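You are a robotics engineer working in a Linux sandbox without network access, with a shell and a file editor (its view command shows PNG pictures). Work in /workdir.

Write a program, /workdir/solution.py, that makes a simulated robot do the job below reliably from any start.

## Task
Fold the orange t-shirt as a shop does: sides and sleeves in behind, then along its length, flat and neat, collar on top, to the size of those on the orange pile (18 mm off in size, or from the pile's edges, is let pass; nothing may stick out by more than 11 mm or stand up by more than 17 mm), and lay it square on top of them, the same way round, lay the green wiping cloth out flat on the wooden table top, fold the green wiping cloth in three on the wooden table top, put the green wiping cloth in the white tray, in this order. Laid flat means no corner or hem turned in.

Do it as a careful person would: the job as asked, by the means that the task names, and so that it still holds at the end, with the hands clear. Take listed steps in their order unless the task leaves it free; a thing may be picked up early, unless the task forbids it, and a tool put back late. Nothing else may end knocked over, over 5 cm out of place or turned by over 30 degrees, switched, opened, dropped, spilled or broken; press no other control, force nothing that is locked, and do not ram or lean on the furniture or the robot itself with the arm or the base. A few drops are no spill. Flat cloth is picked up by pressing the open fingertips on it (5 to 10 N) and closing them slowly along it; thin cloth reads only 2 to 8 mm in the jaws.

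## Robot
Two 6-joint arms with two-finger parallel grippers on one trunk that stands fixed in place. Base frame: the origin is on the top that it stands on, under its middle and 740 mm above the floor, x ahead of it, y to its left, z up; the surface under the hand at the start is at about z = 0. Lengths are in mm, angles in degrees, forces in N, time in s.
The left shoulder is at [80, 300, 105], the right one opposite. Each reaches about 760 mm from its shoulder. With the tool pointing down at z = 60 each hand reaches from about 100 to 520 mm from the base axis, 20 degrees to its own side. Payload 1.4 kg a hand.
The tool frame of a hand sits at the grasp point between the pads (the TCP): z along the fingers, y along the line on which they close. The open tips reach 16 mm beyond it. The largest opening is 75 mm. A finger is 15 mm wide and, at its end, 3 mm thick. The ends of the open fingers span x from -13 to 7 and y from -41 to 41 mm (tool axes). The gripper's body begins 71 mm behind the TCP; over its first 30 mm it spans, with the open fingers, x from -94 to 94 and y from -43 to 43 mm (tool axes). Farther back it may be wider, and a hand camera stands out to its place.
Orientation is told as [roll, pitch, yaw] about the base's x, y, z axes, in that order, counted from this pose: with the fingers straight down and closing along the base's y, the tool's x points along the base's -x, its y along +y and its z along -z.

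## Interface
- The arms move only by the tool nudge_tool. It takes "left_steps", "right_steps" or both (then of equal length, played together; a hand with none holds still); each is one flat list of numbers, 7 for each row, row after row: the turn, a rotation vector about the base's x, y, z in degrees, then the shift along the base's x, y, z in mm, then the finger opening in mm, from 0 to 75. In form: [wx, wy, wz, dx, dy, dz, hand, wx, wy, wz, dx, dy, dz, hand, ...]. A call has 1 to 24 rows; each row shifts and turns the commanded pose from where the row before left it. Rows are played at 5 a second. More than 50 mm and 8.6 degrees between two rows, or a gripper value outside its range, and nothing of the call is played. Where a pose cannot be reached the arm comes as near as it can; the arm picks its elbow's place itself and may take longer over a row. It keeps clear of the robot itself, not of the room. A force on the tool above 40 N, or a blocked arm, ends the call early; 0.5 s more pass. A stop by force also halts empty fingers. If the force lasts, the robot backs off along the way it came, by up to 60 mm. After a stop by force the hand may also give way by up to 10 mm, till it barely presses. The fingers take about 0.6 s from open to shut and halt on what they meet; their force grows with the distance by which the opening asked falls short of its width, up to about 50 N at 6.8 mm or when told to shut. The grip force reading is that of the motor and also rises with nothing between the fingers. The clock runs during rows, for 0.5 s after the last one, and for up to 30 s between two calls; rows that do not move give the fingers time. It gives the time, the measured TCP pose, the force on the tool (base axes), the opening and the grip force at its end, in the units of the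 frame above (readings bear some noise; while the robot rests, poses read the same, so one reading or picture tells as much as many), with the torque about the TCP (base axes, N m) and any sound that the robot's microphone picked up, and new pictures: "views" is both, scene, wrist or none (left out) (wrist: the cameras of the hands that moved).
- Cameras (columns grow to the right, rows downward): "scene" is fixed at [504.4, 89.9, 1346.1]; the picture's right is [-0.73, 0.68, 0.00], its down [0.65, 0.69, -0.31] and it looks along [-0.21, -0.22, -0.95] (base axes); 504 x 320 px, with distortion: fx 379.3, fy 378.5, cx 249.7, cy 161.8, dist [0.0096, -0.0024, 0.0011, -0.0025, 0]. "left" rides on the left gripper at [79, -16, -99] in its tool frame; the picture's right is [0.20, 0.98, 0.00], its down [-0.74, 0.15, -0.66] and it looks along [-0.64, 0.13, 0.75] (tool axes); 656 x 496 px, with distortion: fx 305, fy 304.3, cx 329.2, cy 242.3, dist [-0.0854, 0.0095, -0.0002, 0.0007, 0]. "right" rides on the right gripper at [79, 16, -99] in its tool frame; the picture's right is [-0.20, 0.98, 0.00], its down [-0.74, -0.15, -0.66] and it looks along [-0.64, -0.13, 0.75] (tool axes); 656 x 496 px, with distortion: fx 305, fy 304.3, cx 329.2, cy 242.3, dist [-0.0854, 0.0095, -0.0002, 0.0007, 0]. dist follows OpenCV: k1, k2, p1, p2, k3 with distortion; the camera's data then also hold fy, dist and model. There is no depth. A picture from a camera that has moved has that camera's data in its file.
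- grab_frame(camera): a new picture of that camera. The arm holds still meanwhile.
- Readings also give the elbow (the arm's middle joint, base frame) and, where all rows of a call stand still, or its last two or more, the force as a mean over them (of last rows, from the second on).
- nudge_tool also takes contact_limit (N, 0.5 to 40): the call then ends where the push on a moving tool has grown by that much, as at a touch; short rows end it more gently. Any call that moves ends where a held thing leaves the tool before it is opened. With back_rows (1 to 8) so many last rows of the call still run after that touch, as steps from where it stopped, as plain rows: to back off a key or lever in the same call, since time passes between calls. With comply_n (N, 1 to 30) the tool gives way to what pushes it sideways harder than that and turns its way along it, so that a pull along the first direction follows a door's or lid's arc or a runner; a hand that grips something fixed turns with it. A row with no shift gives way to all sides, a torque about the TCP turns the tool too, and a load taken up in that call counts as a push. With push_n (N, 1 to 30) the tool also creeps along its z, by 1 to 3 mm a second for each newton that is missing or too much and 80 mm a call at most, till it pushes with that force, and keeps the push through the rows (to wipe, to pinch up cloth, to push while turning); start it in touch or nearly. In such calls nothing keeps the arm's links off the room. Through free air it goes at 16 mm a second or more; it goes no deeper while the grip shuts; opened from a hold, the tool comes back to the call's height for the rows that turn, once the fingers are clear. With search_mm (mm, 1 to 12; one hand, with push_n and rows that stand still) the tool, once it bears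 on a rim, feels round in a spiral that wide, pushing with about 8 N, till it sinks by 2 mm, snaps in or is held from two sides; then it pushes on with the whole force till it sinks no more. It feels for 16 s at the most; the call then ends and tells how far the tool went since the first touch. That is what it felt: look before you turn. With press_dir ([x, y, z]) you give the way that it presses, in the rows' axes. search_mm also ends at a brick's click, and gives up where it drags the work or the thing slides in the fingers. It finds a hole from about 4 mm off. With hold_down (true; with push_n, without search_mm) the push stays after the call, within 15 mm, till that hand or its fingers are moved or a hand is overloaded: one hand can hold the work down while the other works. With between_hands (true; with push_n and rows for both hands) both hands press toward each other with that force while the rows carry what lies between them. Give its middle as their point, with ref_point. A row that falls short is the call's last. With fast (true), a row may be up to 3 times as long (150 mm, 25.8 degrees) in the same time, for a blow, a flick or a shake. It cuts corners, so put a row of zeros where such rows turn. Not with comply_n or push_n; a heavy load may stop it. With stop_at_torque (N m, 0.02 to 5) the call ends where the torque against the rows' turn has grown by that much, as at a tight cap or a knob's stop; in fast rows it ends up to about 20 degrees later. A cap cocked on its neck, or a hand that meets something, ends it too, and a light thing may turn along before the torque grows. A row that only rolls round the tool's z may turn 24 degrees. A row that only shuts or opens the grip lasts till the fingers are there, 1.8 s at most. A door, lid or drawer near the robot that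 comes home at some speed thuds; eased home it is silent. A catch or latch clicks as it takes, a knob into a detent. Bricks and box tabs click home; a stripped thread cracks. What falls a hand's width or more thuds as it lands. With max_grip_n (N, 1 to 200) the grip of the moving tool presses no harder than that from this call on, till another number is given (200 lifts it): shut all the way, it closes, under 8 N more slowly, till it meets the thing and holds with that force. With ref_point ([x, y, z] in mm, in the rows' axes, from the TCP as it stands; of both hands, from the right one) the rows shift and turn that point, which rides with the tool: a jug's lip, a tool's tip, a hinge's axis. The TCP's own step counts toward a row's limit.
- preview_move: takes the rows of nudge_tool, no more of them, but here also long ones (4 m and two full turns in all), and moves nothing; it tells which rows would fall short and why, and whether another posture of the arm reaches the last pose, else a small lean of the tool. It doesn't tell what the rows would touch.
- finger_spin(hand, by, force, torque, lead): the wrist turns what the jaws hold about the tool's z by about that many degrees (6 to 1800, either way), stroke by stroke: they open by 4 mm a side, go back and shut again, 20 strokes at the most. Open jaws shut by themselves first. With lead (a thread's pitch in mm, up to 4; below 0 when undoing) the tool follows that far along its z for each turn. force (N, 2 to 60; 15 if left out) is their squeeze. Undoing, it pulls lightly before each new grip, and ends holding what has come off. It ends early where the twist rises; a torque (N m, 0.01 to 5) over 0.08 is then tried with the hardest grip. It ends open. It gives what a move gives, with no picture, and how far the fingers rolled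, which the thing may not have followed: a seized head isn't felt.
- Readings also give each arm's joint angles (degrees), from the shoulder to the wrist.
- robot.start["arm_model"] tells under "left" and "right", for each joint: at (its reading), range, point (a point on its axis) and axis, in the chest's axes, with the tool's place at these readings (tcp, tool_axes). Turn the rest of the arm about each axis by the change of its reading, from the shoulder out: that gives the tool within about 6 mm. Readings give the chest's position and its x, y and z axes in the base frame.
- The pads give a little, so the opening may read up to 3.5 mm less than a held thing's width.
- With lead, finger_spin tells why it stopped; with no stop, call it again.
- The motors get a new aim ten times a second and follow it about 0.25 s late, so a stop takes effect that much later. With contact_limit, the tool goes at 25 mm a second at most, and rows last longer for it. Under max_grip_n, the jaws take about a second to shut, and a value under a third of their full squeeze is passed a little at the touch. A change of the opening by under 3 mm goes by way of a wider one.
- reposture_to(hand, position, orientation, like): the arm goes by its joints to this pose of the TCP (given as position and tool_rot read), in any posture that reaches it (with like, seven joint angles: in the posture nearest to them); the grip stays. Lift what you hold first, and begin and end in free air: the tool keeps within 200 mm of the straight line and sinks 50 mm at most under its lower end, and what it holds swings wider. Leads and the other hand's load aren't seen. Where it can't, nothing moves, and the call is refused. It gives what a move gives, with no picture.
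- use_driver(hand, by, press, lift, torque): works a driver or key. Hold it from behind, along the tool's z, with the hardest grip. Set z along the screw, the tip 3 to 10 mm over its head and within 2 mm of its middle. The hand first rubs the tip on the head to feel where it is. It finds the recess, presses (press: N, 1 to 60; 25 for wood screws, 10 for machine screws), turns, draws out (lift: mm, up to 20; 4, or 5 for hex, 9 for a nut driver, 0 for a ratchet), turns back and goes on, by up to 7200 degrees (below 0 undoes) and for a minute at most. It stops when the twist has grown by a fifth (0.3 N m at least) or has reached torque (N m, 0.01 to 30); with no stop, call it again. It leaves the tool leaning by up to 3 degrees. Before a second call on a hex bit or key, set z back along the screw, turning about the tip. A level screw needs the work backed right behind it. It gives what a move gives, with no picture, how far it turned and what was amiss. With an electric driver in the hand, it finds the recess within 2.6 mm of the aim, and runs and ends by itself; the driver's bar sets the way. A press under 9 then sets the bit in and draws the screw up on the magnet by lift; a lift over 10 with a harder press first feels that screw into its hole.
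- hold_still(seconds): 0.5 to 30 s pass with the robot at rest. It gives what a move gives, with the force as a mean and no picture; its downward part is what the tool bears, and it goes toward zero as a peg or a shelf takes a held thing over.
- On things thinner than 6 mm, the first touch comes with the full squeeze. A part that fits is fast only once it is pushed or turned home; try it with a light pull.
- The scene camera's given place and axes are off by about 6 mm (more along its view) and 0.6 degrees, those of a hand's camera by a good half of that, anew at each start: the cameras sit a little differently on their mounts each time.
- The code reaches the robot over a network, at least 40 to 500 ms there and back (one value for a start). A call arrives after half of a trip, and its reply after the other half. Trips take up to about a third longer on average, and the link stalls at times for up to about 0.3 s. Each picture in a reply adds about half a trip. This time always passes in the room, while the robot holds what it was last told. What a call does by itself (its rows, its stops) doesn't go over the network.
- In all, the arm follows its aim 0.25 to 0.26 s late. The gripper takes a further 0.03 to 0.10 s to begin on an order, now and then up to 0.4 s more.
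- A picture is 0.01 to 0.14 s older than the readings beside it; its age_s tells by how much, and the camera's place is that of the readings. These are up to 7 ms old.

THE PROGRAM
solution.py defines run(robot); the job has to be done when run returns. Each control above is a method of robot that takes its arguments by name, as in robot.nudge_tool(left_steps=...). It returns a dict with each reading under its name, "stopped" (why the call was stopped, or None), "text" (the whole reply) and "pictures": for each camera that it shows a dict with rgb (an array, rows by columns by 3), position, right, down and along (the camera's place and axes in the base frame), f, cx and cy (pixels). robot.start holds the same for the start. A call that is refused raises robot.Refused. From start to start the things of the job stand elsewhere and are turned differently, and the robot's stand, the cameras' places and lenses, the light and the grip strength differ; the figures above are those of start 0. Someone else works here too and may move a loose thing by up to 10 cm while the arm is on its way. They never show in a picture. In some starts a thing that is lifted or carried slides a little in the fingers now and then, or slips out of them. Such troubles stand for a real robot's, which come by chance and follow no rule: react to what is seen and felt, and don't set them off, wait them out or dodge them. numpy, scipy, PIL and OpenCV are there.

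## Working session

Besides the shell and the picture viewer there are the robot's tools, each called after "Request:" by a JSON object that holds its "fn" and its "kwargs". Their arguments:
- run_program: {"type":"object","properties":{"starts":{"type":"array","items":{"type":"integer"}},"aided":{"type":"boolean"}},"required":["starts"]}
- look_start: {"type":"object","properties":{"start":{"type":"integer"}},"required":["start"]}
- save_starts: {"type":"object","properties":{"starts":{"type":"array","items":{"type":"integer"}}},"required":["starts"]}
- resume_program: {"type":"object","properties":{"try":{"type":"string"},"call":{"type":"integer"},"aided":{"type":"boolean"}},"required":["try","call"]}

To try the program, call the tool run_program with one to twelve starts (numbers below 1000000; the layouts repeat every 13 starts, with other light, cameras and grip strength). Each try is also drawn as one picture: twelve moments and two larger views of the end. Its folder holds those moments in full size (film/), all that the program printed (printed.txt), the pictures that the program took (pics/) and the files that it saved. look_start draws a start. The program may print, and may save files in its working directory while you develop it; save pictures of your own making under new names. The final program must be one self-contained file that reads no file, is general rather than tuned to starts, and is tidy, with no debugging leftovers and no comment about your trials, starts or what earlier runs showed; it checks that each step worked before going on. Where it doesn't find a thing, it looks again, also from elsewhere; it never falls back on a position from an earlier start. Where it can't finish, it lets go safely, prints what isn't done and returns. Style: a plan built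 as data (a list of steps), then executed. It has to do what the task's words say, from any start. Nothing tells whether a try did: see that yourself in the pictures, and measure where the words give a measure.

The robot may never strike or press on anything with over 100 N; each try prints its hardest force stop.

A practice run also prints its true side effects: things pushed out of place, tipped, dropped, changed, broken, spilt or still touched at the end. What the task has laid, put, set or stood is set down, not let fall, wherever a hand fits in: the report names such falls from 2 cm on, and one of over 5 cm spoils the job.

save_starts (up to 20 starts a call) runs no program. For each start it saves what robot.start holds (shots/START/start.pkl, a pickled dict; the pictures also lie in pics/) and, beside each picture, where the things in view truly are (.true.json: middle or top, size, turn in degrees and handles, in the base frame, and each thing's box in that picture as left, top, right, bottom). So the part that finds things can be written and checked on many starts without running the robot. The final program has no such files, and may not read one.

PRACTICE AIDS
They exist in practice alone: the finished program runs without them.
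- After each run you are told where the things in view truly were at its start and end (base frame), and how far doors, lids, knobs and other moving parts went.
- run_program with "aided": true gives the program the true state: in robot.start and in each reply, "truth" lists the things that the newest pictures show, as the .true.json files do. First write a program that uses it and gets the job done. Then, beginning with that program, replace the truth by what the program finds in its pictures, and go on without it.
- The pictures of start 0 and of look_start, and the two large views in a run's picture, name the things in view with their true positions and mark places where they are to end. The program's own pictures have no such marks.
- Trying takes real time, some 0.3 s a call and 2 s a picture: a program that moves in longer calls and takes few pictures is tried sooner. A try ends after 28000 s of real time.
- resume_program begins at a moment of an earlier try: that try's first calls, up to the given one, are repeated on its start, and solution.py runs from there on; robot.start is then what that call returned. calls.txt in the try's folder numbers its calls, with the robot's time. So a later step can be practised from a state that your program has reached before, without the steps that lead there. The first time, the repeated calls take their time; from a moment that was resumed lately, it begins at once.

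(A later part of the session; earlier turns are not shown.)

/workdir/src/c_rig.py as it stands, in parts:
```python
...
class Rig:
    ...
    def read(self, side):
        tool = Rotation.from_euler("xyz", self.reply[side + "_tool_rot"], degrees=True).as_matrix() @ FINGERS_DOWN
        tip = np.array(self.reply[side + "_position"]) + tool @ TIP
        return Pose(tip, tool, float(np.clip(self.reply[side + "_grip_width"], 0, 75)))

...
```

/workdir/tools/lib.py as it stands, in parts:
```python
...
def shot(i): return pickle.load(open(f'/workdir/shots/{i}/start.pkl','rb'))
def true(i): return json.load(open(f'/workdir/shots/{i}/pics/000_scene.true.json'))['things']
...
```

```bash
cd /workdir && cat src/dev.py src/e4.py; cat tools/build.sh tools/tops.py tools/mont.py tools/lib.py tools/txt.py
```

```text
# ---- development helpers
import pickle, time, os
from PIL import Image
class Spy:
    def __init__(self, robot):
        self._r=robot; self.start=robot.start; self.Refused=robot.Refused; self.log=[]; self.rig=None; self.t0=time.time(); self.n=0
    def __getattr__(self,name):
        f=getattr(self._r,name)
        def g(**kw):
            t=time.time(); r=f(**kw); self.n+=1
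            e={k:v for k,v in r.items() if k not in ('pictures',)}
            e['name']=name; e['kw']=kw; e['wall']=time.time()-t; e['n']=self.n
            e['pictures']={c:{k:v for k,v in p.items() if k!='rgb'} for c,p in r.get('pictures',{}).items()}
            if self.rig: e['aim']={s:(p.tip.copy(),p.tool.copy(),p.opening) for s,p in self.rig.aim.items()}
            self.log.append(e); pickle.dump(self.log,open('log.pkl','wb'))
            return r
        return g
LOG=open('log.txt','a')
def log(*a): print(*a,file=LOG,flush=True)
def begin(robot):
    np.set_printoptions(precision=1,suppress=True,linewidth=200)
    spy=Spy(robot); rig=Rig(spy); spy.rig=rig
    if robot.start['clock']>0:
        for s in SIDES:
            if robot.start[s+'_gripper_force']>10: rig.aim[s].opening=0.0
    return rig
def show(rig,tag,sides=SIDES):
    out=f"{rig.robot.n:3d} {tag:8s} t={rig.reply['clock']:.1f}"
    for s in sides:
        m=rig.read(s); a=rig.aim[s]
        out+=f" |{s[0]} {m.tip} err{m.tip-a.tip} rot{turn_between(a.tool,m.tool)} F{np.array(rig.reply[s+'_force'])} w{rig.reply[s+'_grip_width']}"
    log(out,rig.reply['stopped'] or '',*[l for l in rig.reply['text'].splitlines() if 'out of reach' in l])
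def truth(rig,name='orange t-shirt'):
    for t in rig.reply.get('truth',[]):
        if t['name']==name: return t
TOP=Grid((-50,760),(450,-760)[::-1],1.5)
def snap(rig,tag,cam='scene',z=2):
    c=rig.look(cam)
    save_top(rig,c,tag,z); return c
def save_top(rig,c,tag,z=2):
    Image.fromarray(TOP.draw(c,c.rgb,z,cv2.INTER_CUBIC)).save(f'top_{rig.robot.n:03d}_{tag}.png')

def which(robot):
    import glob
    p=robot.start['pictures']['scene']['position']
    return int(min(CAMS,key=lambda k:np.linalg.norm(np.array(CAMS[k])-p)))
CAMS={0: [504.4, 89.9, 1346.1], 1: [657.8, 113.0, 1298.2], 2: [538.9, 39.7, 1346.7], 3: [221.1, 33.4, 1367.3], 4: [371.0, 203.2, 1333.9], 5: [231.8, 300.6, 1301.3], 6: [-83.5, 68.6, 1317.0], 7: [182.2, 162.7, 1345.7], 8: [295.8, 113.9, 1351.2], 9: [238.7, -38.4, 1376.9], 10: [242.8, -23.6, 1384.8], 11: [586.4, 89.8, 1326.5], 12: [473.3, -31.8, 1370.1], 13: [461.3, 89.8, 1353.7], 14: [414.0, 115.2, 1352.2], 15: [185.5, 184.8, 1338.6], 16: [258.2, -22.1, 1375.0], 17: [376.7, 205.4, 1329.9], 18: [323.6, 127.8, 1357.2], 19: [261.7, 149.4, 1353.6], 20: [201.1, 102.3, 1362.0], 21: [164.5, 70.5, 1359.2], 22: [216.5, 106.3, 1353.1], 23: [347.6, 185.0, 1341.0], 24: [416.5, 158.6, 1342.9], 25: [482.9, 178.9, 1326.6], 26: [125.7, 239.5, 1317.8], 27: [359.0, 260.8, 1313.8], 28: [257.8, 142.1, 1353.8], 29: [18.8, 227.9, 1297.1], 30: [507.2, 139.2, 1332.9], 31: [293.5, 139.6, 1355.1], 32: [393.2, 206.7, 1331.2], 33: [217.7, 83.1, 1367.0], 34: [246.1, 135.0, 1347.4], 35: [255.8, 132.2, 1347.1], 36: [252.5, 170.5, 1347.2], 37: [257.2, -9.7, 1384.2], 38: [331.2, 185.3, 1342.0], 39: [373.1, 159.1, 1347.9]}

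def wrist(rig,side,tag):
    c=rig.look(side); Image.fromarray(c.rgb).save(f'w_{rig.robot.n:03d}_{tag}.png'); return c

SHIFT={s:np.zeros(2) for s in SIDES}; SPREAD={s:18 for s in SIDES}
def zc(rig,s,xy): return 2+6*(np.linalg.norm(np.array(xy)-rig.arms[s].base[:2])/600)**2
def park(rig):
    R=rig.arms['right'].base[:2]; L=rig.arms['left'].base[:2]
    rig.travel({'right':rig.pose('right',R+200*along(-85),200),'left':rig.pose('left',L+200*along(0),200)}); show(rig,'park')
def survey(rig,tag):
    park(rig); c=snap(rig,tag); return patches(c.mask('orange'),20000)
def profile(P,F):
    L=F.local(P.outline); out=[]
    for sg in (1,-1):
        out.append([int(round((L[np.abs(L[:,0]-u)<6,1]*sg).max())) for u in (40,100,170,250,330,410,475)])
    return out
def fold(rig,s,P,edge,n0,line,depth=36,height=.55,roll=45,delta=0,F=6,off=6,tag=''):
    # n0 outward normal heading; line: Frame whose u axis is the fold line
    w=depth+off; inner=edge-depth*along(n0); mid=edge+(off-w/2)*along(n0)
    h0=min((wrap(n0+90),wrap(n0-90)),key=abs); 
    rig.travel({s:rig.pose(s,mid-SHIFT[s],35,h0,w)}); show(rig,'above',[s])
    c=wrist(rig,s,tag+'above'); d,q=register(c,'orange',P,rig.read(s).tip,SHIFT[s],SPREAD[s]); log('reg',c.fit,q); SHIFT[s]=d; SPREAD[s]=6
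    z=zc(rig,s,mid); A=rig.pose(s,mid-d,z,h0,w); B=rig.pose(s,inner-d,z,h0,0)
    rig.move({s:[A.shifted(12*UP),A,rig.pressing(s,A,F*.8)]}); show(rig,'press',[s]); wrist(rig,s,tag+'press')
    rig.move({s:[rig.pressing(s,B,F)]},grip_speed=30); show(rig,'shut',[s]); wrist(rig,s,tag+'shut')
    u,v=line.local(inner); end=line.place(u+delta,-v)-d; a=inner-d
    h1=wrap(2*line.heading-h0); sg=np.sign(along(h1+90)@(a-end))
    path=[B.shifted(8*UP)]; n=10
    for k in range(1,n+1):
        t=k/n; e=(1-math.cos(math.pi*t))/2
        path.append(rig.pose(s,a+(end-a)*e,z+10+abs(v)*height*math.sin(math.pi*t),h0+wrap(h1-h0)*e,0,roll=sg*roll*e))
    rig.move({s:path},speed=200); show(rig,'arc',[s]); wrist(rig,s,tag+'arc')
    a=rig.aim[s]; back=-a.tool[:,2]; away=at_height(unit(back[:2]),0)
    rig.move({s:[a.shifted(3*UP,22),a.shifted(away*40+12*UP,22),a.shifted(away*50+55*UP,22)]},grip_speed=60,speed=150); show(rig,'release',[s]); wrist(rig,s,tag+'rel')
def run(robot):
    rig=begin(robot); n=which(robot)
    at,depth,height,roll,delta={1:(.5,36,.55,45,0),2:(.5,28,.55,45,-12),4:(.75,36,.55,45,0),5:(.25,36,.55,45,-12),6:(.5,36,.35,45,-12),7:(.5,45,.55,60,-12),10:(.75,28,.4,30,-12),11:(.5,36,.7,60,-12)}[n]
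    P=survey(rig,'start')[0]; F,mis=shirt_frame(P); log(F.origin,F.heading,mis)
    for sg in (1,-1):
        tip,low=cuff_of(P,F,sg); log('cuff',F.local(tip),F.local(low))
        n0=heading_of(low-tip)+90*sg
        fold(rig,'right',P,tip+(low-tip)*at,n0,Frame(F.place(0,sg*105),F.heading),depth,height,roll,delta,tag='LR'[sg<0])
        P=survey(rig,'fold')[0]; T=truth(rig); print(profile(P,F),T['top_z'],T['centre'],rig.reply['clock'])
#!/bin/bash
# usage: build.sh files...  (concatenates src parts into solution.py)
cd /workdir/src; cat "$@" > ../solution.py; python3 -m py_compile ../solution.py && echo built; rm -rf ../__pycache__; date
import sys,glob
from PIL import Image, ImageDraw
# usage: tops.py width x0,x1,y0,y1 run... ; one row per run
w=int(sys.argv[1]); x0,x1,y0,y1=map(float,sys.argv[2].split(','))
rows=[sorted(glob.glob(r if '*' in r else r+'/top_*.png')) for r in sys.argv[3:]]
box=[int(v/1.5) for v in (450-y1,760-x1,450-y0,760-x0)]
h=int(w*(box[3]-box[1])/(box[2]-box[0]))
W=Image.new('RGB',(w*max(map(len,rows)),h*len(rows)))
for i,r in enumerate(rows):
    for j,f in enumerate(r):
        im=Image.open(f).crop(box).resize((w,h),Image.LANCZOS)
        ImageDraw.Draw(im).text((3,3),f.split('/')[-2][4:]+' '+f.split('/')[-1][4:-4],fill=(0,0,255)); W.paste(im,(w*j,h*i))
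W.save('/workdir/v/a.png')
import sys
from PIL import Image, ImageDraw
def mont(files,out,cols=3,w=500):
    import os
    if os.path.exists(out): os.remove(out)
    files=[f for f in files if os.path.exists(f)]
    ims=[Image.open(f).convert('RGB') for f in files]
    h=max(int(w*i.size[1]/i.size[0]) for i in ims)
    W=Image.new('RGB',(w*cols,h*((len(ims)+cols-1)//cols)))
    for k,(f,i) in enumerate(zip(files,ims)):
        i=i.resize((w,int(w*i.size[1]/i.size[0])),Image.LANCZOS)
        ImageDraw.Draw(i).text((4,4),f.split('/')[-1][:-4],fill=(0,0,255))
        W.paste(i,(w*(k%cols),h*(k//cols)))
    W.save(out)
if __name__=='__main__':
    mont(sys.argv[3:],'/workdir/v/a.png',int(sys.argv[1]),int(sys.argv[2]))
import sys,pickle,json,glob,os
for _f in ('a_kin','b_cam','c_rig','d_see'): exec(open(f'/workdir/src/{_f}.py').read())
from PIL import Image
np.set_printoptions(precision=1,suppress=True,linewidth=200)
def raw(f):
    d=json.load(open(f[:-4]+'.json')); d['rgb']=np.array(Image.open(f).convert('RGB')); return d
def load(f): return Picture(raw(f))
def pics(run,cam): return sorted(glob.glob(f'/workdir/runs/{run}/pics/*_{cam}.png'))
def shot(i): return pickle.load(open(f'/workdir/shots/{i}/start.pkl','rb'))
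def true(i): return json.load(open(f'/workdir/shots/{i}/pics/000_scene.true.json'))['things']
def tip_of(pic,side):
    # tool pose from the nominal camera mount
    s=1 if side=='right' else -1
    M=Rotation.from_matrix(np.column_stack([[-0.2028*s,0.9792,0],[-0.7390,-0.1531*s,-0.6561],[-0.6425,-0.1331*s,0.7547]])).as_matrix()
    tool=pic.axes@M.T; return pic.position-tool@np.array([79,16*s,-99])+tool@TIP, tool
def sheet(ims,cols,out='/workdir/v/a.png'):
    h=max(i.shape[0] for i in ims); w=max(i.shape[1] for i in ims)
    W=np.zeros((h*((len(ims)+cols-1)//cols),w*cols,3),np.uint8)
    for k,i in enumerate(ims): W[h*(k//cols):h*(k//cols)+i.shape[0],w*(k%cols):w*(k%cols)+i.shape[1]]=i
    Image.fromarray(W).save(out)
HALF=np.array([(3,0),(0,30),(-11,60),(1,82),(11,113),(37,170),(88,257),(106,278),(203,222),(197,184),(484,182)],float)
def true_patch(T):
    C=np.array(T['own_corners'])[:,:2]; n=np.array(T['neck'][:2])
    ax=unit((C[0]+C[1])/2-n); R=np.array([ax,[-ax[1],ax[0]]]).T
    poly=np.vstack([HALF,HALF[::-1]*[1,-1]])@R.T+n
    m=np.zeros(TABLE.shape,np.uint8); cv2.fillPoly(m,[np.round(TABLE.to_cells(poly)*16).astype(np.int32)],1,shift=4)
    return Patch(m>0)
import pickle,sys,re
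L=pickle.load(open(sys.argv[1]+'/log.pkl','rb'))
sel=[int(a) for a in sys.argv[2:]]
for e in L:
    if sel and e['n'] not in sel: continue
    lines=[l for l in e['text'].split('\n') if not re.match(r'(left|right)_|clock|chest|(left|right) joints allow|pictures',l)]
    if lines or sel: print(e['n'],e.get('clock'),{k:(len(v)//7 if 'steps' in k else v) for k,v in e['kw'].items()},' / '.join(lines)[:600])
```

Request:
{"fn": "run_program", "kwargs": {"starts": [1,2,4,5,6,7,10,11], "aided": true}}

```text
start 1: the program ran to its end; ended at 33 s after 26 calls; force stops 0; side effects: none; picture: runs/007_start1/film.png
truly, at the start (base frame, mm): orange t-shirt middle [441.0, -249.0, 2.0], its own corners (two of the hem, then the upper outer ends) [[701.0, -67.0, 2.0], [701.0, -431.0, 3.0], [314.0, -524.0, 3.0], [314.0, 26.0, 3.0]], the middle of its top edge [217.0, -249.0, 2.0], 100% lying open; green wiping cloth middle [142.0, -624.0, 16.0], its own corners [[146.0, -738.0, 1.0], [97.0, -679.0, 1.0], [15.0, -573.0, 1.0], [222.0, -669.0, 1.0]], 29% lying open; wooden table top top [340.0, -159.0, 0.0], turned 90.0 degrees; wiper tray top [258.0, 216.0, 4.0], turned -89.0 degrees; white tray middle [258.0, 216.0, 13.0], turned -89.0 degrees; folded orange t-shirt middle [523.0, 164.0, 31.0], turned 100.0 degrees; folded orange t-shirt middle [520.0, 165.0, 10.0], turned 97.0 degrees
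truly, at the end (base frame, mm): orange t-shirt middle [441.0, -255.0, 7.0], its own corners (two of the hem, then the upper outer ends) [[690.0, -164.0, 7.0], [696.0, -351.0, 7.0], [314.0, -210.0, 17.0], [315.0, -319.0, 13.0]], the middle of its top edge [220.0, -249.0, 2.0], 55% lying open; green wiping cloth middle [142.0, -624.0, 16.0], its own corners [[146.0, -738.0, 1.0], [97.0, -679.0, 1.0], [15.0, -573.0, 1.0], [222.0, -669.0, 1.0]], 29% lying open; wooden table top top [340.0, -159.0, 0.0], turned 90.0 degrees; wiper tray top [258.0, 216.0, 4.0], turned -89.0 degrees; white tray middle [258.0, 216.0, 13.0], turned -89.0 degrees; folded orange t-shirt middle [523.0, 164.0, 31.0], turned 100.0 degrees; folded orange t-shirt middle [520.0, 165.0, 10.0], turned 97.0 degrees
[[104, 102, 100, 98, 98, 101, 101], [158, 266, 246, 178, 178, 177, 177]] 27.0 [440.0, -279.0, 5.0] 17.5
[[98, 98, 96, 98, 98, 101, 101], [108, 110, 110, 112, 114, 117, 119]] 30.0 [441.0, -255.0, 7.0] 32.5

start 2: the program ran to its end; ended at 32 s after 26 calls; force stops 0; side effects: none; picture: runs/007_start2/film.png
truly, at the start (base frame, mm): orange t-shirt middle [441.0, -249.0, 2.0], its own corners (two of the hem, then the upper outer ends) [[701.0, -67.0, 2.0], [701.0, -431.0, 3.0], [314.0, -524.0, 3.0], [314.0, 26.0, 3.0]], the middle of its top edge [217.0, -249.0, 2.0], 100% lying open; green wiping cloth middle [171.0, -631.0, 16.0], its own corners [[224.0, -726.0, 1.0], [159.0, -712.0, 1.0], [66.0, -648.0, 1.0], [236.0, -661.0, 3.0]], 27% lying open; wooden table top top [340.0, -159.0, 0.0], turned 90.0 degrees; wiper tray top [258.0, 222.0, 4.0], turned 109.0 degrees; white tray middle [258.0, 222.0, 13.0], turned 109.0 degrees; folded orange t-shirt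 middle [573.0, 213.0, 31.0], turned 93.0 degrees; folded orange t-shirt middle [573.0, 219.0, 10.0], turned 91.0 degrees
truly, at the end (base frame, mm): orange t-shirt middle [433.0, -239.0, 8.0], its own corners (two of the hem, then the upper outer ends) [[648.0, -100.0, 2.0], [633.0, -416.0, 2.0], [300.0, -306.0, 26.0], [296.0, -282.0, 10.0]], the middle of its top edge [218.0, -196.0, 2.0], 56% lying open; green wiping cloth middle [171.0, -631.0, 16.0], its own corners [[224.0, -726.0, 1.0], [159.0, -712.0, 1.0], [66.0, -648.0, 1.0], [236.0, -661.0, 3.0]], 27% lying open; wooden table top top [340.0, -159.0, 0.0], turned 90.0 degrees; wiper tray top [258.0, 222.0, 4.0], turned 109.0 degrees; white tray middle [258.0, 222.0, 13.0], turned 109.0 degrees; folded orange t-shirt middle [573.0, 213.0, 31.0], turned 93.0 degrees; folded orange t-shirt middle [573.0, 219.0, 10.0], turned 91.0 degrees
[[90, 93, 89, 89, 89, 126, 112], [156, 265, 247, 177, 177, 178, 180]] 32.0 [440.0, -283.0, 5.0] 16.9
[[132, 129, 119, 109, 99, 124, 112], [66, 73, 77, 85, 97, 154, 122]] 31.0 [433.0, -239.0, 8.0] 31.6

start 4: the program ran to its end; ended at 35 s after 26 calls; force stops 0; side effects: none; picture: runs/007_start4/film.png
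truly, at the start (base frame, mm): orange t-shirt middle [441.0, -249.0, 2.0], its own corners (two of the hem, then the upper outer ends) [[701.0, -67.0, 2.0], [701.0, -431.0, 3.0], [314.0, -524.0, 3.0], [314.0, 26.0, 3.0]], the middle of its top edge [217.0, -249.0, 2.0], 100% lying open; green wiping cloth middle [200.0, -637.0, 19.0], its own corners [[201.0, -751.0, 8.0], [160.0, -697.0, 1.0], [101.0, -624.0, 1.0], [304.0, -678.0, 1.0]], 27% lying open; wooden table top top [340.0, -159.0, 0.0], turned 90.0 degrees; wiper tray top [267.0, 240.0, 4.0], turned -77.0 degrees; white tray middle [267.0, 240.0, 13.0], turned -77.0 degrees; folded orange t-shirt middle [566.0, 133.0, 31.0], turned 94.0 degrees; folded orange t-shirt middle [566.0, 139.0, 10.0], turned 91.0 degrees
truly, at the end (base frame, mm): orange t-shirt middle [442.0, -254.0, 7.0], its own corners (two of the hem, then the upper outer ends) [[702.0, -176.0, 8.0], [664.0, -427.0, 3.0], [307.0, -289.0, 22.0], [313.0, -236.0, 26.0]], the middle of its top edge [222.0, -252.0, 2.0], 60% lying open; green wiping cloth middle [200.0, -637.0, 19.0], its own corners [[201.0, -751.0, 8.0], [160.0, -697.0, 1.0], [101.0, -624.0, 1.0], [304.0, -678.0, 1.0]], 27% lying open; wooden table top top [340.0, -159.0, 0.0], turned 90.0 degrees; wiper tray top [267.0, 240.0, 4.0], turned -77.0 degrees; white tray middle [267.0, 240.0, 13.0], turned -77.0 degrees; folded orange t-shirt middle [566.0, 133.0, 31.0], turned 94.0 degrees; folded orange t-shirt middle [566.0, 139.0, 10.0], turned 91.0 degrees
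[[110, 104, 106, 110, 113, 117, 119], [160, 264, 248, 176, 179, 179, 179]] 27.0 [443.0, -274.0, 5.0] 18.3
[[104, 98, 102, 108, 111, 113, 117], [112, 112, 110, 110, 115, 153, 153]] 36.0 [442.0, -254.0, 7.0] 35.0

start 5: the program ran to its end; ended at 35 s after 26 calls; force stops 0; side effects: none; picture: runs/007_start5/film.png
truly, at the start (base frame, mm): orange t-shirt middle [441.0, -249.0, 2.0], its own corners (two of the hem, then the upper outer ends) [[701.0, -67.0, 2.0], [701.0, -431.0, 3.0], [314.0, -524.0, 3.0], [314.0, 26.0, 3.0]], the middle of its top edge [217.0, -249.0, 2.0], 100% lying open; green wiping cloth middle [137.0, -631.0, 19.0], its own corners [[176.0, -738.0, 6.0], [123.0, -707.0, 1.0], [35.0, -634.0, 1.0], [247.0, -623.0, 1.0]], 27% lying open; wooden table top top [340.0, -159.0, 0.0], turned 90.0 degrees; wiper tray top [290.0, 226.0, 4.0], turned 90.0 degrees; white tray middle [290.0, 226.0, 13.0], turned 90.0 degrees; folded orange t-shirt middle [556.0, 151.0, 31.0], turned 104.0 degrees; folded orange t-shirt middle [554.0, 153.0, 10.0], turned 101.0 degrees
truly, at the end (base frame, mm): orange t-shirt middle [436.0, -254.0, 7.0], its own corners (two of the hem, then the upper outer ends) [[653.0, -89.0, 2.0], [655.0, -426.0, 2.0], [301.0, -223.0, 22.0], [305.0, -298.0, 13.0]], the middle of its top edge [220.0, -250.0, 2.0], 61% lying open; green wiping cloth middle [137.0, -631.0, 19.0], its own corners [[176.0, -738.0, 6.0], [123.0, -707.0, 1.0], [35.0, -634.0, 1.0], [247.0, -623.0, 1.0]], 27% lying open; wooden table top top [340.0, -159.0, 0.0], turned 90.0 degrees; white tray middle [290.0, 226.0, 13.0], turned 90.0 degrees; folded orange t-shirt middle [556.0, 151.0, 31.0], turned 104.0 degrees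; folded orange t-shirt middle [554.0, 153.0, 10.0], turned 101.0 degrees
[[115, 112, 106, 104, 103, 133, 130], [159, 264, 246, 178, 179, 177, 178]] 32.0 [439.0, -275.0, 4.0] 18.5
[[107, 107, 102, 100, 101, 133, 126], [113, 115, 112, 110, 121, 159, 138]] 31.0 [436.0, -254.0, 7.0] 35.1

start 6: the program ran to its end; ended at 37 s after 26 calls; force stops 0; side effects: none; picture: runs/007_start6/film.png
truly, at the start (base frame, mm): orange t-shirt middle [441.0, -249.0, 2.0], its own corners (two of the hem, then the upper outer ends) [[701.0, -67.0, 2.0], [701.0, -431.0, 3.0], [314.0, -524.0, 3.0], [314.0, 26.0, 3.0]], the middle of its top edge [217.0, -249.0, 2.0], 100% lying open; green wiping cloth middle [216.0, -639.0, 17.0], its own corners [[221.0, -756.0, 8.0], [186.0, -708.0, 1.0], [104.0, -635.0, 1.0], [313.0, -668.0, 2.0]], 30% lying open; wooden table top top [340.0, -159.0, 0.0], turned 90.0 degrees; wiper tray top [251.0, 267.0, 4.0], turned -92.0 degrees; white tray middle [251.0, 267.0, 13.0], turned -92.0 degrees; folded orange t-shirt middle [524.0, 190.0, 31.0], turned 86.0 degrees; folded orange t-shirt middle [526.0, 201.0, 10.0], turned 84.0 degrees
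truly, at the end (base frame, mm): orange t-shirt middle [438.0, -252.0, 7.0], its own corners (two of the hem, then the upper outer ends) [[689.0, -171.0, 6.0], [689.0, -339.0, 6.0], [312.0, -234.0, 33.0], [309.0, -295.0, 14.0]], the middle of its top edge [220.0, -251.0, 2.0], 55% lying open; green wiping cloth middle [216.0, -639.0, 17.0], its own corners [[221.0, -756.0, 8.0], [186.0, -708.0, 1.0], [104.0, -635.0, 1.0], [313.0, -668.0, 2.0]], 30% lying open; wooden table top top [340.0, -159.0, 0.0], turned 90.0 degrees; wiper tray top [251.0, 267.0, 4.0], turned -92.0 degrees; white tray middle [251.0, 267.0, 13.0], turned -92.0 degrees; folded orange t-shirt middle [524.0, 190.0, 31.0], turned 86.0 degrees; folded orange t-shirt middle [526.0, 201.0, 10.0], turned 84.0 degrees
[[117, 113, 105, 104, 102, 98, 97], [157, 263, 249, 176, 178, 178, 177]] 26.0 [439.0, -276.0, 4.0] 19.9
[[107, 105, 103, 102, 102, 98, 95], [115, 115, 109, 104, 102, 104, 101]] 33.0 [438.0, -252.0, 7.0] 36.5

start 7: the program ran to its end; ended at 33 s after 26 calls; force stops 0; side effects: none; picture: runs/007_start7/film.png
truly, at the start (base frame, mm): orange t-shirt middle [441.0, -249.0, 2.0], its own corners (two of the hem, then the upper outer ends) [[701.0, -67.0, 2.0], [701.0, -431.0, 3.0], [314.0, -524.0, 3.0], [314.0, 26.0, 3.0]], the middle of its top edge [217.0, -249.0, 2.0], 100% lying open; green wiping cloth middle [178.0, -642.0, 19.0], its own corners [[216.0, -750.0, 1.0], [147.0, -708.0, 1.0], [57.0, -626.0, 1.0], [262.0, -684.0, 1.0]], 28% lying open; wooden table top top [340.0, -159.0, 0.0], turned 90.0 degrees; wiper tray top [290.0, 226.0, 4.0], turned 90.0 degrees; white tray middle [290.0, 226.0, 13.0], turned 90.0 degrees; folded orange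 t-shirt middle [574.0, 187.0, 31.0], turned 94.0 degrees; folded orange t-shirt middle [573.0, 193.0, 10.0], turned 91.0 degrees
truly, at the end (base frame, mm): orange t-shirt middle [428.0, -273.0, 9.0], its own corners (two of the hem, then the upper outer ends) [[631.0, -101.0, 3.0], [664.0, -369.0, 17.0], [287.0, -379.0, 11.0], [300.0, -310.0, 34.0]], the middle of its top edge [217.0, -278.0, 2.0], 55% lying open; green wiping cloth middle [178.0, -642.0, 19.0], its own corners [[216.0, -750.0, 1.0], [147.0, -708.0, 1.0], [57.0, -626.0, 1.0], [262.0, -684.0, 1.0]], 28% lying open; wooden table top top [340.0, -159.0, 0.0], turned 90.0 degrees; wiper tray top [290.0, 226.0, 4.0], turned 90.0 degrees; white tray middle [290.0, 226.0, 13.0], turned 90.0 degrees; folded orange t-shirt middle [574.0, 187.0, 31.0], turned 94.0 degrees; folded orange t-shirt middle [573.0, 193.0, 10.0], turned 91.0 degrees
[[71, 73, 76, 83, 88, 138, 99], [159, 261, 270, 187, 183, 178, 173]] 39.0 [436.0, -293.0, 5.0] 17.4
[[69, 69, 74, 81, 88, 138, 97], [119, 137, 128, 119, 130, 142, 67]] 45.0 [428.0, -273.0, 9.0] 33.0

start 10: the program ran to its end; ended at 36 s after 26 calls; force stops 0; side effects: none; picture: runs/007_start10/film.png
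truly, at the start (base frame, mm): orange t-shirt middle [441.0, -249.0, 2.0], its own corners (two of the hem, then the upper outer ends) [[701.0, -67.0, 2.0], [701.0, -431.0, 3.0], [314.0, -524.0, 3.0], [314.0, 26.0, 3.0]], the middle of its top edge [217.0, -249.0, 2.0], 100% lying open; green wiping cloth middle [175.0, -628.0, 16.0], its own corners [[197.0, -733.0, 1.0], [140.0, -693.0, 1.0], [45.0, -611.0, 1.0], [254.0, -658.0, 1.0]], 30% lying open; wooden table top top [340.0, -159.0, 0.0], turned 90.0 degrees; wiper tray top [290.0, 226.0, 4.0], turned 90.0 degrees; white tray middle [290.0, 226.0, 13.0], turned 90.0 degrees; folded orange t-shirt middle [552.0, 226.0, 31.0], turned 97.0 degrees; folded orange t-shirt middle [550.0, 230.0, 10.0], turned 94.0 degrees
truly, at the end (base frame, mm): orange t-shirt middle [441.0, -250.0, 7.0], its own corners (two of the hem, then the upper outer ends) [[692.0, -152.0, 12.0], [690.0, -339.0, 6.0], [300.0, -261.0, 34.0], [311.0, -286.0, 12.0]], the middle of its top edge [223.0, -251.0, 2.0], 57% lying open; green wiping cloth middle [175.0, -628.0, 16.0], its own corners [[197.0, -733.0, 1.0], [140.0, -693.0, 1.0], [45.0, -611.0, 1.0], [254.0, -658.0, 1.0]], 30% lying open; wooden table top top [340.0, -159.0, 0.0], turned 90.0 degrees; wiper tray top [290.0, 226.0, 4.0], turned 90.0 degrees; white tray middle [290.0, 226.0, 13.0], turned 90.0 degrees; folded orange t-shirt middle [552.0, 226.0, 31.0], turned 97.0 degrees; folded orange t-shirt middle [550.0, 230.0, 10.0], turned 94.0 degrees
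[[120, 118, 112, 110, 108, 105, 103], [158, 264, 246, 176, 178, 179, 179]] 28.0 [440.0, -273.0, 4.0] 19.3
[[114, 114, 108, 108, 106, 107, 105], [120, 112, 106, 104, 106, 107, 105]] 34.0 [441.0, -250.0, 7.0] 35.3

start 11: the program ran to its end; ended at 38 s after 26 calls; force stops 0; side effects: none; picture: runs/007_start11/film.png
truly, at the start (base frame, mm): orange t-shirt middle [441.0, -249.0, 2.0], its own corners (two of the hem, then the upper outer ends) [[701.0, -67.0, 2.0], [701.0, -431.0, 3.0], [314.0, -524.0, 3.0], [314.0, 26.0, 3.0]], the middle of its top edge [217.0, -249.0, 2.0], 100% lying open; green wiping cloth middle [232.0, -627.0, 16.0], its own corners [[232.0, -738.0, 1.0], [195.0, -689.0, 1.0], [113.0, -564.0, 1.0], [323.0, -657.0, 4.0]], 30% lying open; wooden table top top [340.0, -159.0, 0.0], turned 90.0 degrees; wiper tray top [290.0, 226.0, 4.0], turned 90.0 degrees; white tray middle [290.0, 226.0, 13.0], turned 90.0 degrees; folded orange t-shirt middle [548.0, 145.0, 31.0], turned 94.0 degrees; folded orange t-shirt middle [547.0, 151.0, 10.0], turned 92.0 degrees
truly, at the end (base frame, mm): orange t-shirt middle [434.0, -249.0, 8.0], its own corners (two of the hem, then the upper outer ends) [[651.0, -69.0, 4.0], [649.0, -419.0, 2.0], [291.0, -235.0, 18.0], [313.0, -296.0, 5.0]], the middle of its top edge [222.0, -251.0, 2.0], 61% lying open; green wiping cloth middle [232.0, -627.0, 16.0], its own corners [[232.0, -738.0, 1.0], [195.0, -689.0, 1.0], [113.0, -564.0, 1.0], [323.0, -657.0, 4.0]], 30% lying open; wooden table top top [340.0, -159.0, 0.0], turned 90.0 degrees; wiper tray top [290.0, 226.0, 4.0], turned 90.0 degrees; white tray middle [290.0, 226.0, 13.0], turned 90.0 degrees; folded orange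 t-shirt middle [548.0, 145.0, 31.0], turned 94.0 degrees; folded orange t-shirt middle [547.0, 151.0, 10.0], turned 92.0 degrees
[[121, 117, 107, 101, 141, 177, 95], [155, 263, 247, 179, 177, 177, 175]] 34.0 [436.0, -272.0, 5.0] 19.9
[[109, 109, 103, 101, 145, 173, 77], [105, 111, 107, 103, 107, 149, 129]] 32.0 [434.0, -249.0, 8.0] 37.8
```

View /workdir/start0/pics/000_scene.png

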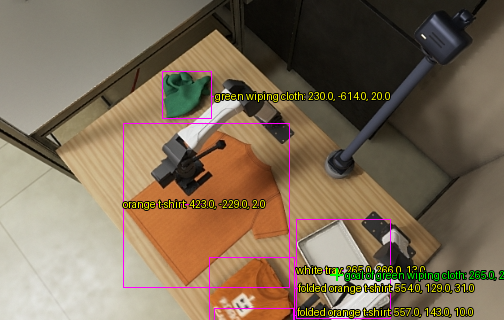

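```bash
cd /workdir && python3 - <<'E'
import glob
from PIL import Image, ImageDraw
fs=[]
for s in (1,2,4,5,6,7,10,11):
    fs.append(sorted(glob.glob(f'runs/007_start{s}/top_*'))[-1])
box=[int(v/1.5) for v in (450-(-40),760-730,450-(-460),760-170)]
w=330;h=int(w*(box[3]-box[1])/(box[2]-box[0]))
W=Image.new('RGB',(w*4,h*2))
for k,f in enumerate(fs):
    im=Image.open(f).crop(box).resize((w,h),Image.LANCZOS); ImageDraw.Draw(im).text((3,3),f.split('/')[1],fill=(0,0,255)); W.paste(im,(w*(k%4),h*(k//4)))
W.save('v/a.png')
E
cat runs/007_start6/log.txt
```

```text
  1 park     t=2.2 |l [261.9 299.4 202.8] err[ 1.9 -0.7  2.8] rot[-0.  -0.4 -0.1] F[ 0.2 -0.4 -0.7] w75.0 |r [  74.  -496.3  205.8] err[-3.5  2.8  5.8] rot[-0.2  0.3 -0.2] F[-0.2 -0.6  1.7] w74.9 
[ 207.8 -238.9] -0.20930239547149654 1.1118135653359595
cuff [125.2 277.3] [215.4 217.6]
  3 above    t=5.3 |r [371.5  -1.3  36.7] err[0.8 3.2 1.7] rot[0.4 0.  0.1] F[-2.3 -1.5 -0.9] w42.0 
reg [10.1  2.7 -2.  -0.3  0.5 -0.4] 1.0
  5 press    t=7.3 |r [362.4  -5.9   2.7] err[ 3.9  7.4 11.1] rot[ 1.9 -0.3  0.1] F[2.6 1.8 6.9] w42.0 
  7 shut     t=10.0 |r [355.9 -16.1   3.1] err[ 9.6 16.  13.5] rot[ 3.2 -2.  -0.2] F[2.2 1.3 6. ] w3.7 
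  9 arc      t=14.7 |r [ 334.9 -248.5   15.8] err[-1.3  1.   0.7] rot[-0.9 -0.1  0. ] F[-0.8  0.4 -0.4] w3.1 
 11 release  t=16.9 |r [ 352.9 -282.1   28.2] err[0. 0. 0.] rot[0. 0. 0.] F[-2.8  1.6 -0.4] w21.7  right hand out of reach, approached as far as the arm can: row 5 (row 5: joint 4 at its end (1 is at the shoulder); short by 21.0 mm and 0.0 degrees)
 13 park     t=19.9 |l [261.4 299.8 202.3] err[ 1.4 -0.3  2.3] rot[ 0.  -0.3  0. ] F[0.  0.5 0.4] w75.0 |r [  75.5 -501.9  201.7] err[-1.9 -2.7  1.7] rot[ 0.6 -0.3  0.6] F[ 1.  -1.2  1.9] w21.7 
cuff [ 115.2 -270.7] [ 211.  -216.4]
 15 above    t=22.2 |r [ 347.6 -472.5   39.8] err[-5.   0.1  4.8] rot[ 0.1 -0.  -1.1] F[-2.1  2.2 -0.2] w41.6 
reg [ 8.5 16.  -1.9  2.3 -0.1  0.3] 1.0
 17 press    t=24.1 |r [ 353.6 -484.5    3.5] err[ 1.4 -2.9  9.4] rot[-0.9 -0.6 -0.1] F[0.4 0.1 0.7] w41.6 
 19 shut     t=26.7 |r [ 347.8 -474.3    2.7] err[  6.4 -11.7  10.1] rot[-2.1 -1.2  0.2] F[ 0.  -1.8  5.3] w4.6 
 21 arc      t=31.4 |r [ 333.8 -254.4   16.5] err[ 1.2 -1.3  2.5] rot[ 1.1 -0.4 -0.4] F[-0.7 -0.9  1.2] w4.2 
 23 release  t=33.7 |r [ 334.5 -218.    29.9] err[0. 0. 0.] rot[0. 0. 0.] F[-1.3 -0.9 -0.4] w22.2  right hand out of reach, approached as far as the arm can: row 5 (row 5: joint 4 at its end (1 is at the shoulder); short by 21.0 mm and 0.0 degrees)
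 25 park     t=36.5 |l [261.2 299.9 202.1] err[ 1.2 -0.2  2.1] rot[ 0.  -0.2  0. ] F[-0.4  0.4  0.9] w75.0 |r [  76.4 -497.9  196.3] err[-1.   1.3 -3.7] rot[0.2 0.8 0.2] F[0.7 0.6 0.3] w22.2 
```

View /workdir/v/a.png

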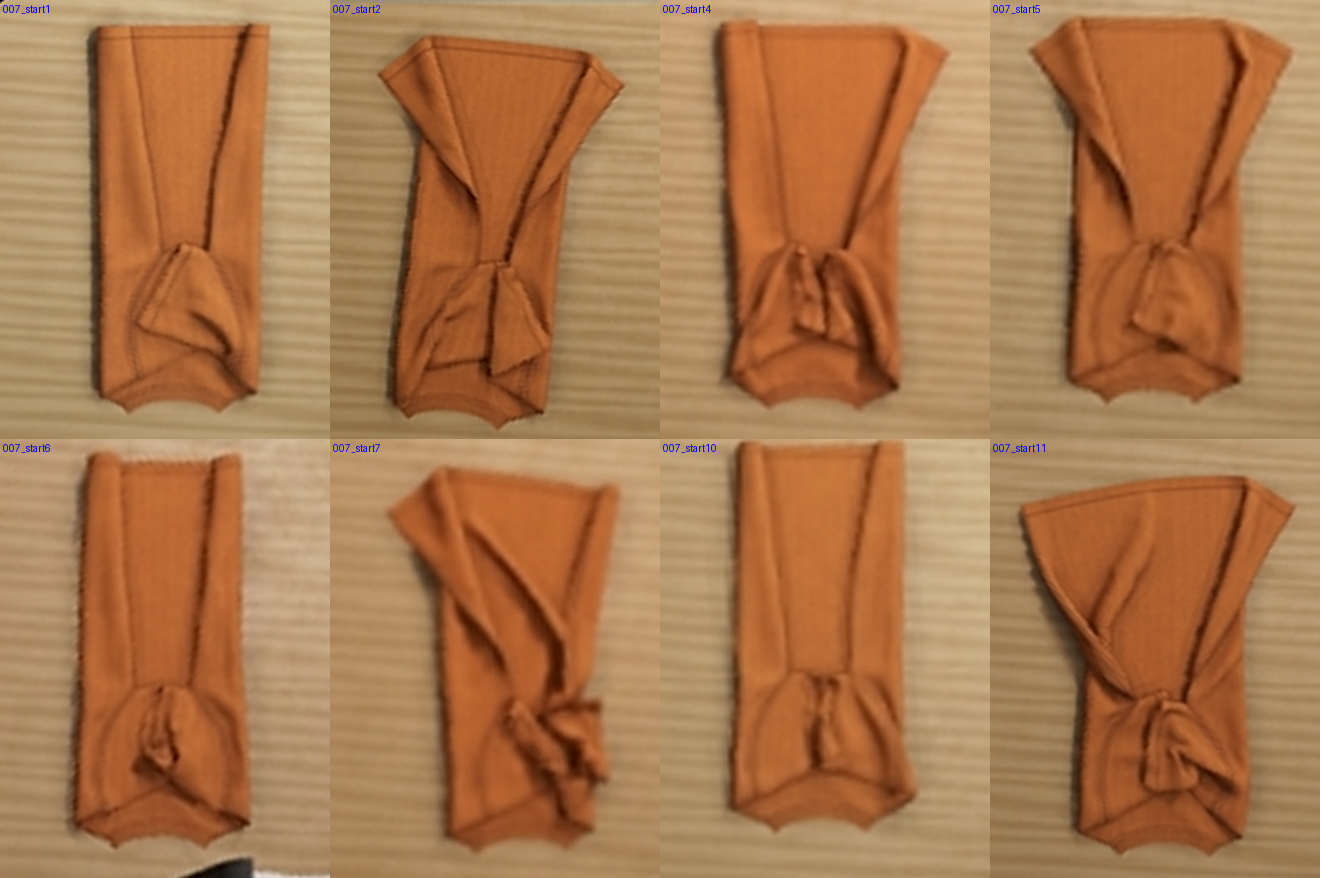

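```bash
cd /workdir && python3 tools/mont.py 4 400 runs/007_start10/w_*press.png runs/007_start10/w_*shut.png runs/007_start10/w_*arc.png runs/007_start10/w_*rel.png runs/007_start6/w_*arc.png runs/007_start6/w_*rel.png; ls runs/007_start10 runs/007_start10/film
```

```text
runs/007_start10:
calls.txt
film
film.png
log.pkl
log.txt
pics
printed.txt
solution.py
top_002_start.png
top_014_fold.png
top_026_fold.png
w_004_Labove.png
w_006_Lpress.png
w_008_Lshut.png
w_010_Larc.png
w_012_Lrel.png
w_016_Rabove.png
w_018_Rpress.png
w_020_Rshut.png
w_022_Rarc.png
w_024_Rrel.png

runs/007_start10/film:
00_0s.png
01_2s.png
02_2s.png
03_7s.png
04_14s.png
05_20s.png
06_20s.png
07_26s.png
08_33s.png
09_36s.png
10_36s.png
11_36s.png
```

View /workdir/v/a.png

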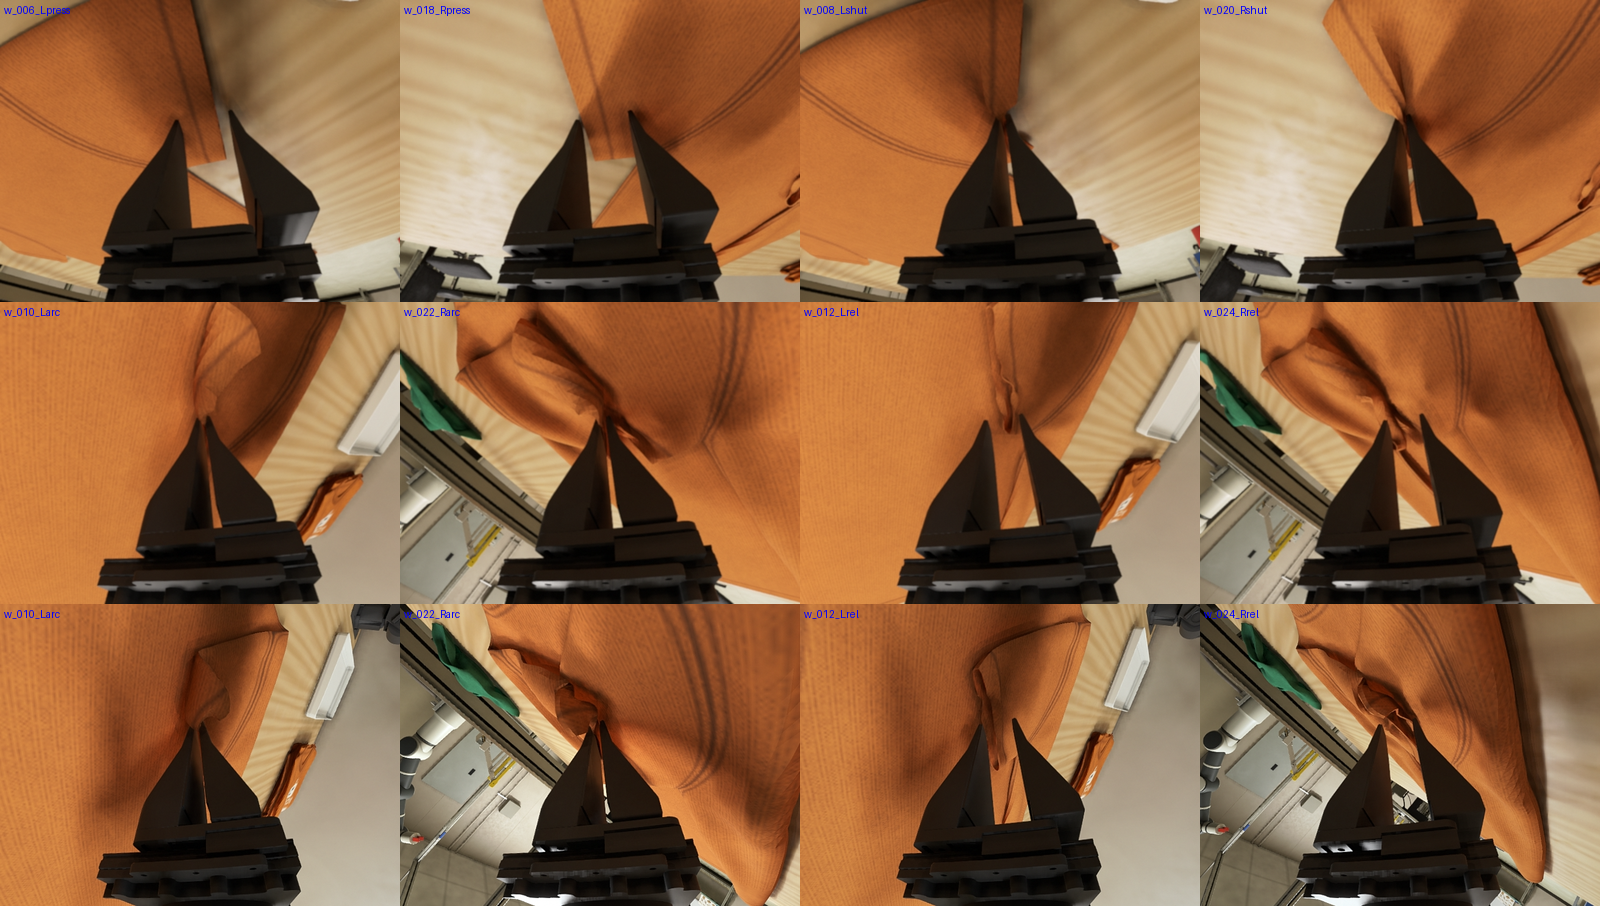

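View /workdir/runs/007_start10/film.png

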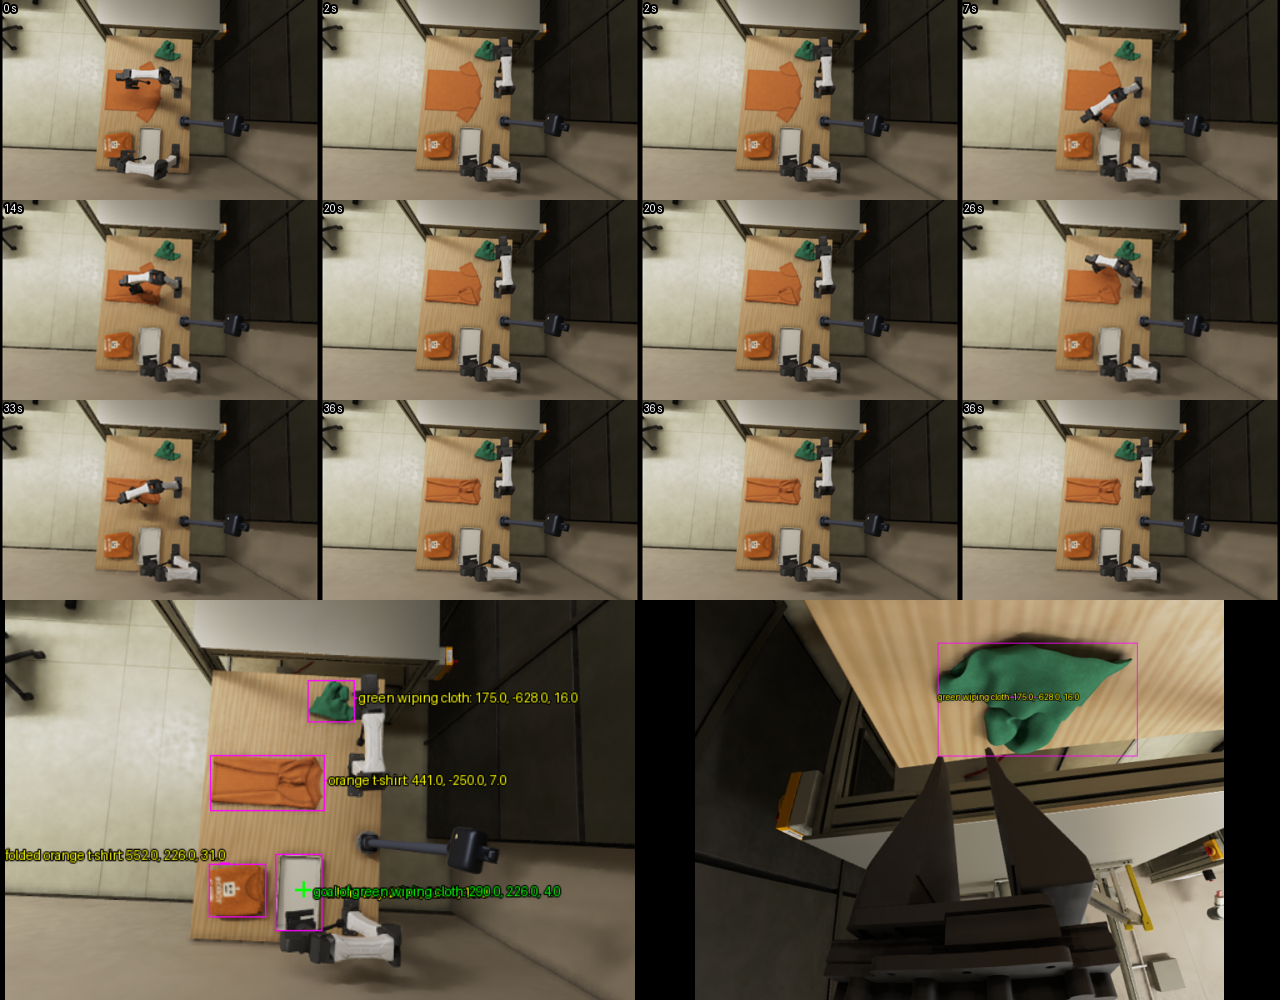

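```bash
cd /workdir && python3 - <<'E'
exec(open('tools/lib.py').read())
s=shot(1); print(s['arm_model']['right']['range'])
for t in true(1): print(t)
for i in range(13):
    print(i,[ (np.array(t['centre'][:2])) for t in true(i) if 'folded' in t['name']][:1], [np.array(t['own_corners'])[:,:2].ravel() for t in true(i) if 'green' in t['name']])
E
```

```text
[[-148.0, 173.0], [-88.0, 118.0], [0.0, 0.0], [2.0, 175.0], [-88.0, 88.0], [2.0, 178.0], [-118.0, 118.0]]
{'name': 'orange t-shirt', 'centre': [441.0, -249.0, 2.0], 'corners': [[314.0, 26.0, 3.0], [314.0, -524.0, 3.0], [701.0, -431.0, 3.0], [701.0, -67.0, 2.0]], 'top_z': 7.0, 'own_corners': [[701.0, -67.0, 2.0], [701.0, -431.0, 3.0], [314.0, -524.0, 3.0], [314.0, 26.0, 3.0]], 'lies_open': 1.0, 'neck': [217.0, -249.0, 2.0], 'box': [116, 146, 287, 306]}
{'name': 'green wiping cloth', 'centre': [142.0, -624.0, 16.0], 'corners': [[15.0, -573.0, 1.0], [146.0, -738.0, 1.0], [263.0, -610.0, 15.0], [74.0, -541.0, 1.0]], 'top_z': 49.0, 'own_corners': [[146.0, -738.0, 1.0], [97.0, -679.0, 1.0], [15.0, -573.0, 1.0], [222.0, -669.0, 1.0]], 'lies_open': 0.29, 'box': [161, 82, 212, 125]}
{'name': 'wooden table top', 'top': [340.0, -159.0, 0.0], 'size': [1192.0, 790.0], 'yaw': 90.0}
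{'name': 'wiper tray', 'top': [258.0, 216.0, 4.0], 'size': [304.0, 174.0], 'yaw': -89.0}
{'name': 'white tray', 'centre': [258.0, 216.0, 13.0], 'size': [310.0, 180.0, 25.0], 'yaw': -89.0, 'tilt': 0, 'foot_top_z': [0.0, 25.0], 'box': [291, 204, 385, 298]}
{'name': 'folded orange t-shirt', 'centre': [523.0, 164.0, 31.0], 'size': [215.0, 244.0, 21.0], 'yaw': 100.0, 'tilt': 0, 'foot_top_z': [21.0, 41.0], 'box': [245, 259, 325, 325]}
{'name': 'folded orange t-shirt', 'centre': [520.0, 165.0, 10.0], 'size': [215.0, 244.0, 21.0], 'yaw': 97.0, 'tilt': 0, 'foot_top_z': [-2.0, 22.0], 'box': [246, 292, 325, 325]}
0 [array([554., 129.])] [array([ 243., -724.,  199., -675.,  108., -598.,  307., -653.])]
1 [array([523., 164.])] [array([ 146., -738.,   97., -679.,   15., -573.,  222., -669.])]
2 [array([573., 213.])] [array([ 224., -726.,  159., -712.,   66., -648.,  236., -661.])]
3 [array([515.,  91.])] [array([ 127., -715.,   67., -678.,  -25., -602.,  180., -660.])]
4 [array([566., 133.])] [array([ 201., -751.,  160., -697.,  101., -624.,  304., -678.])]
5 [array([556., 151.])] [array([ 176., -738.,  123., -707.,   35., -634.,  247., -623.])]
6 [array([524., 190.])] [array([ 221., -756.,  186., -708.,  104., -635.,  313., -668.])]
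7 [array([574., 187.])] [array([ 216., -750.,  147., -708.,   57., -626.,  262., -684.])]
8 [array([500., 212.])] [array([ 155., -756.,  110., -717.,    3., -608.,  206., -686.])]
9 [array([502., 145.])] [array([ 140., -733.,   83., -700.,    9., -638.,  177., -663.])]
10 [array([552., 226.])] [array([ 197., -733.,  140., -693.,   45., -611.,  254., -658.])]
11 [array([548., 145.])] [array([ 232., -738.,  195., -689.,  113., -564.,  323., -657.])]
12 [array([547., 225.])] [array([ 202., -729.,  130., -676.,   81., -585.,  255., -700.])]
```

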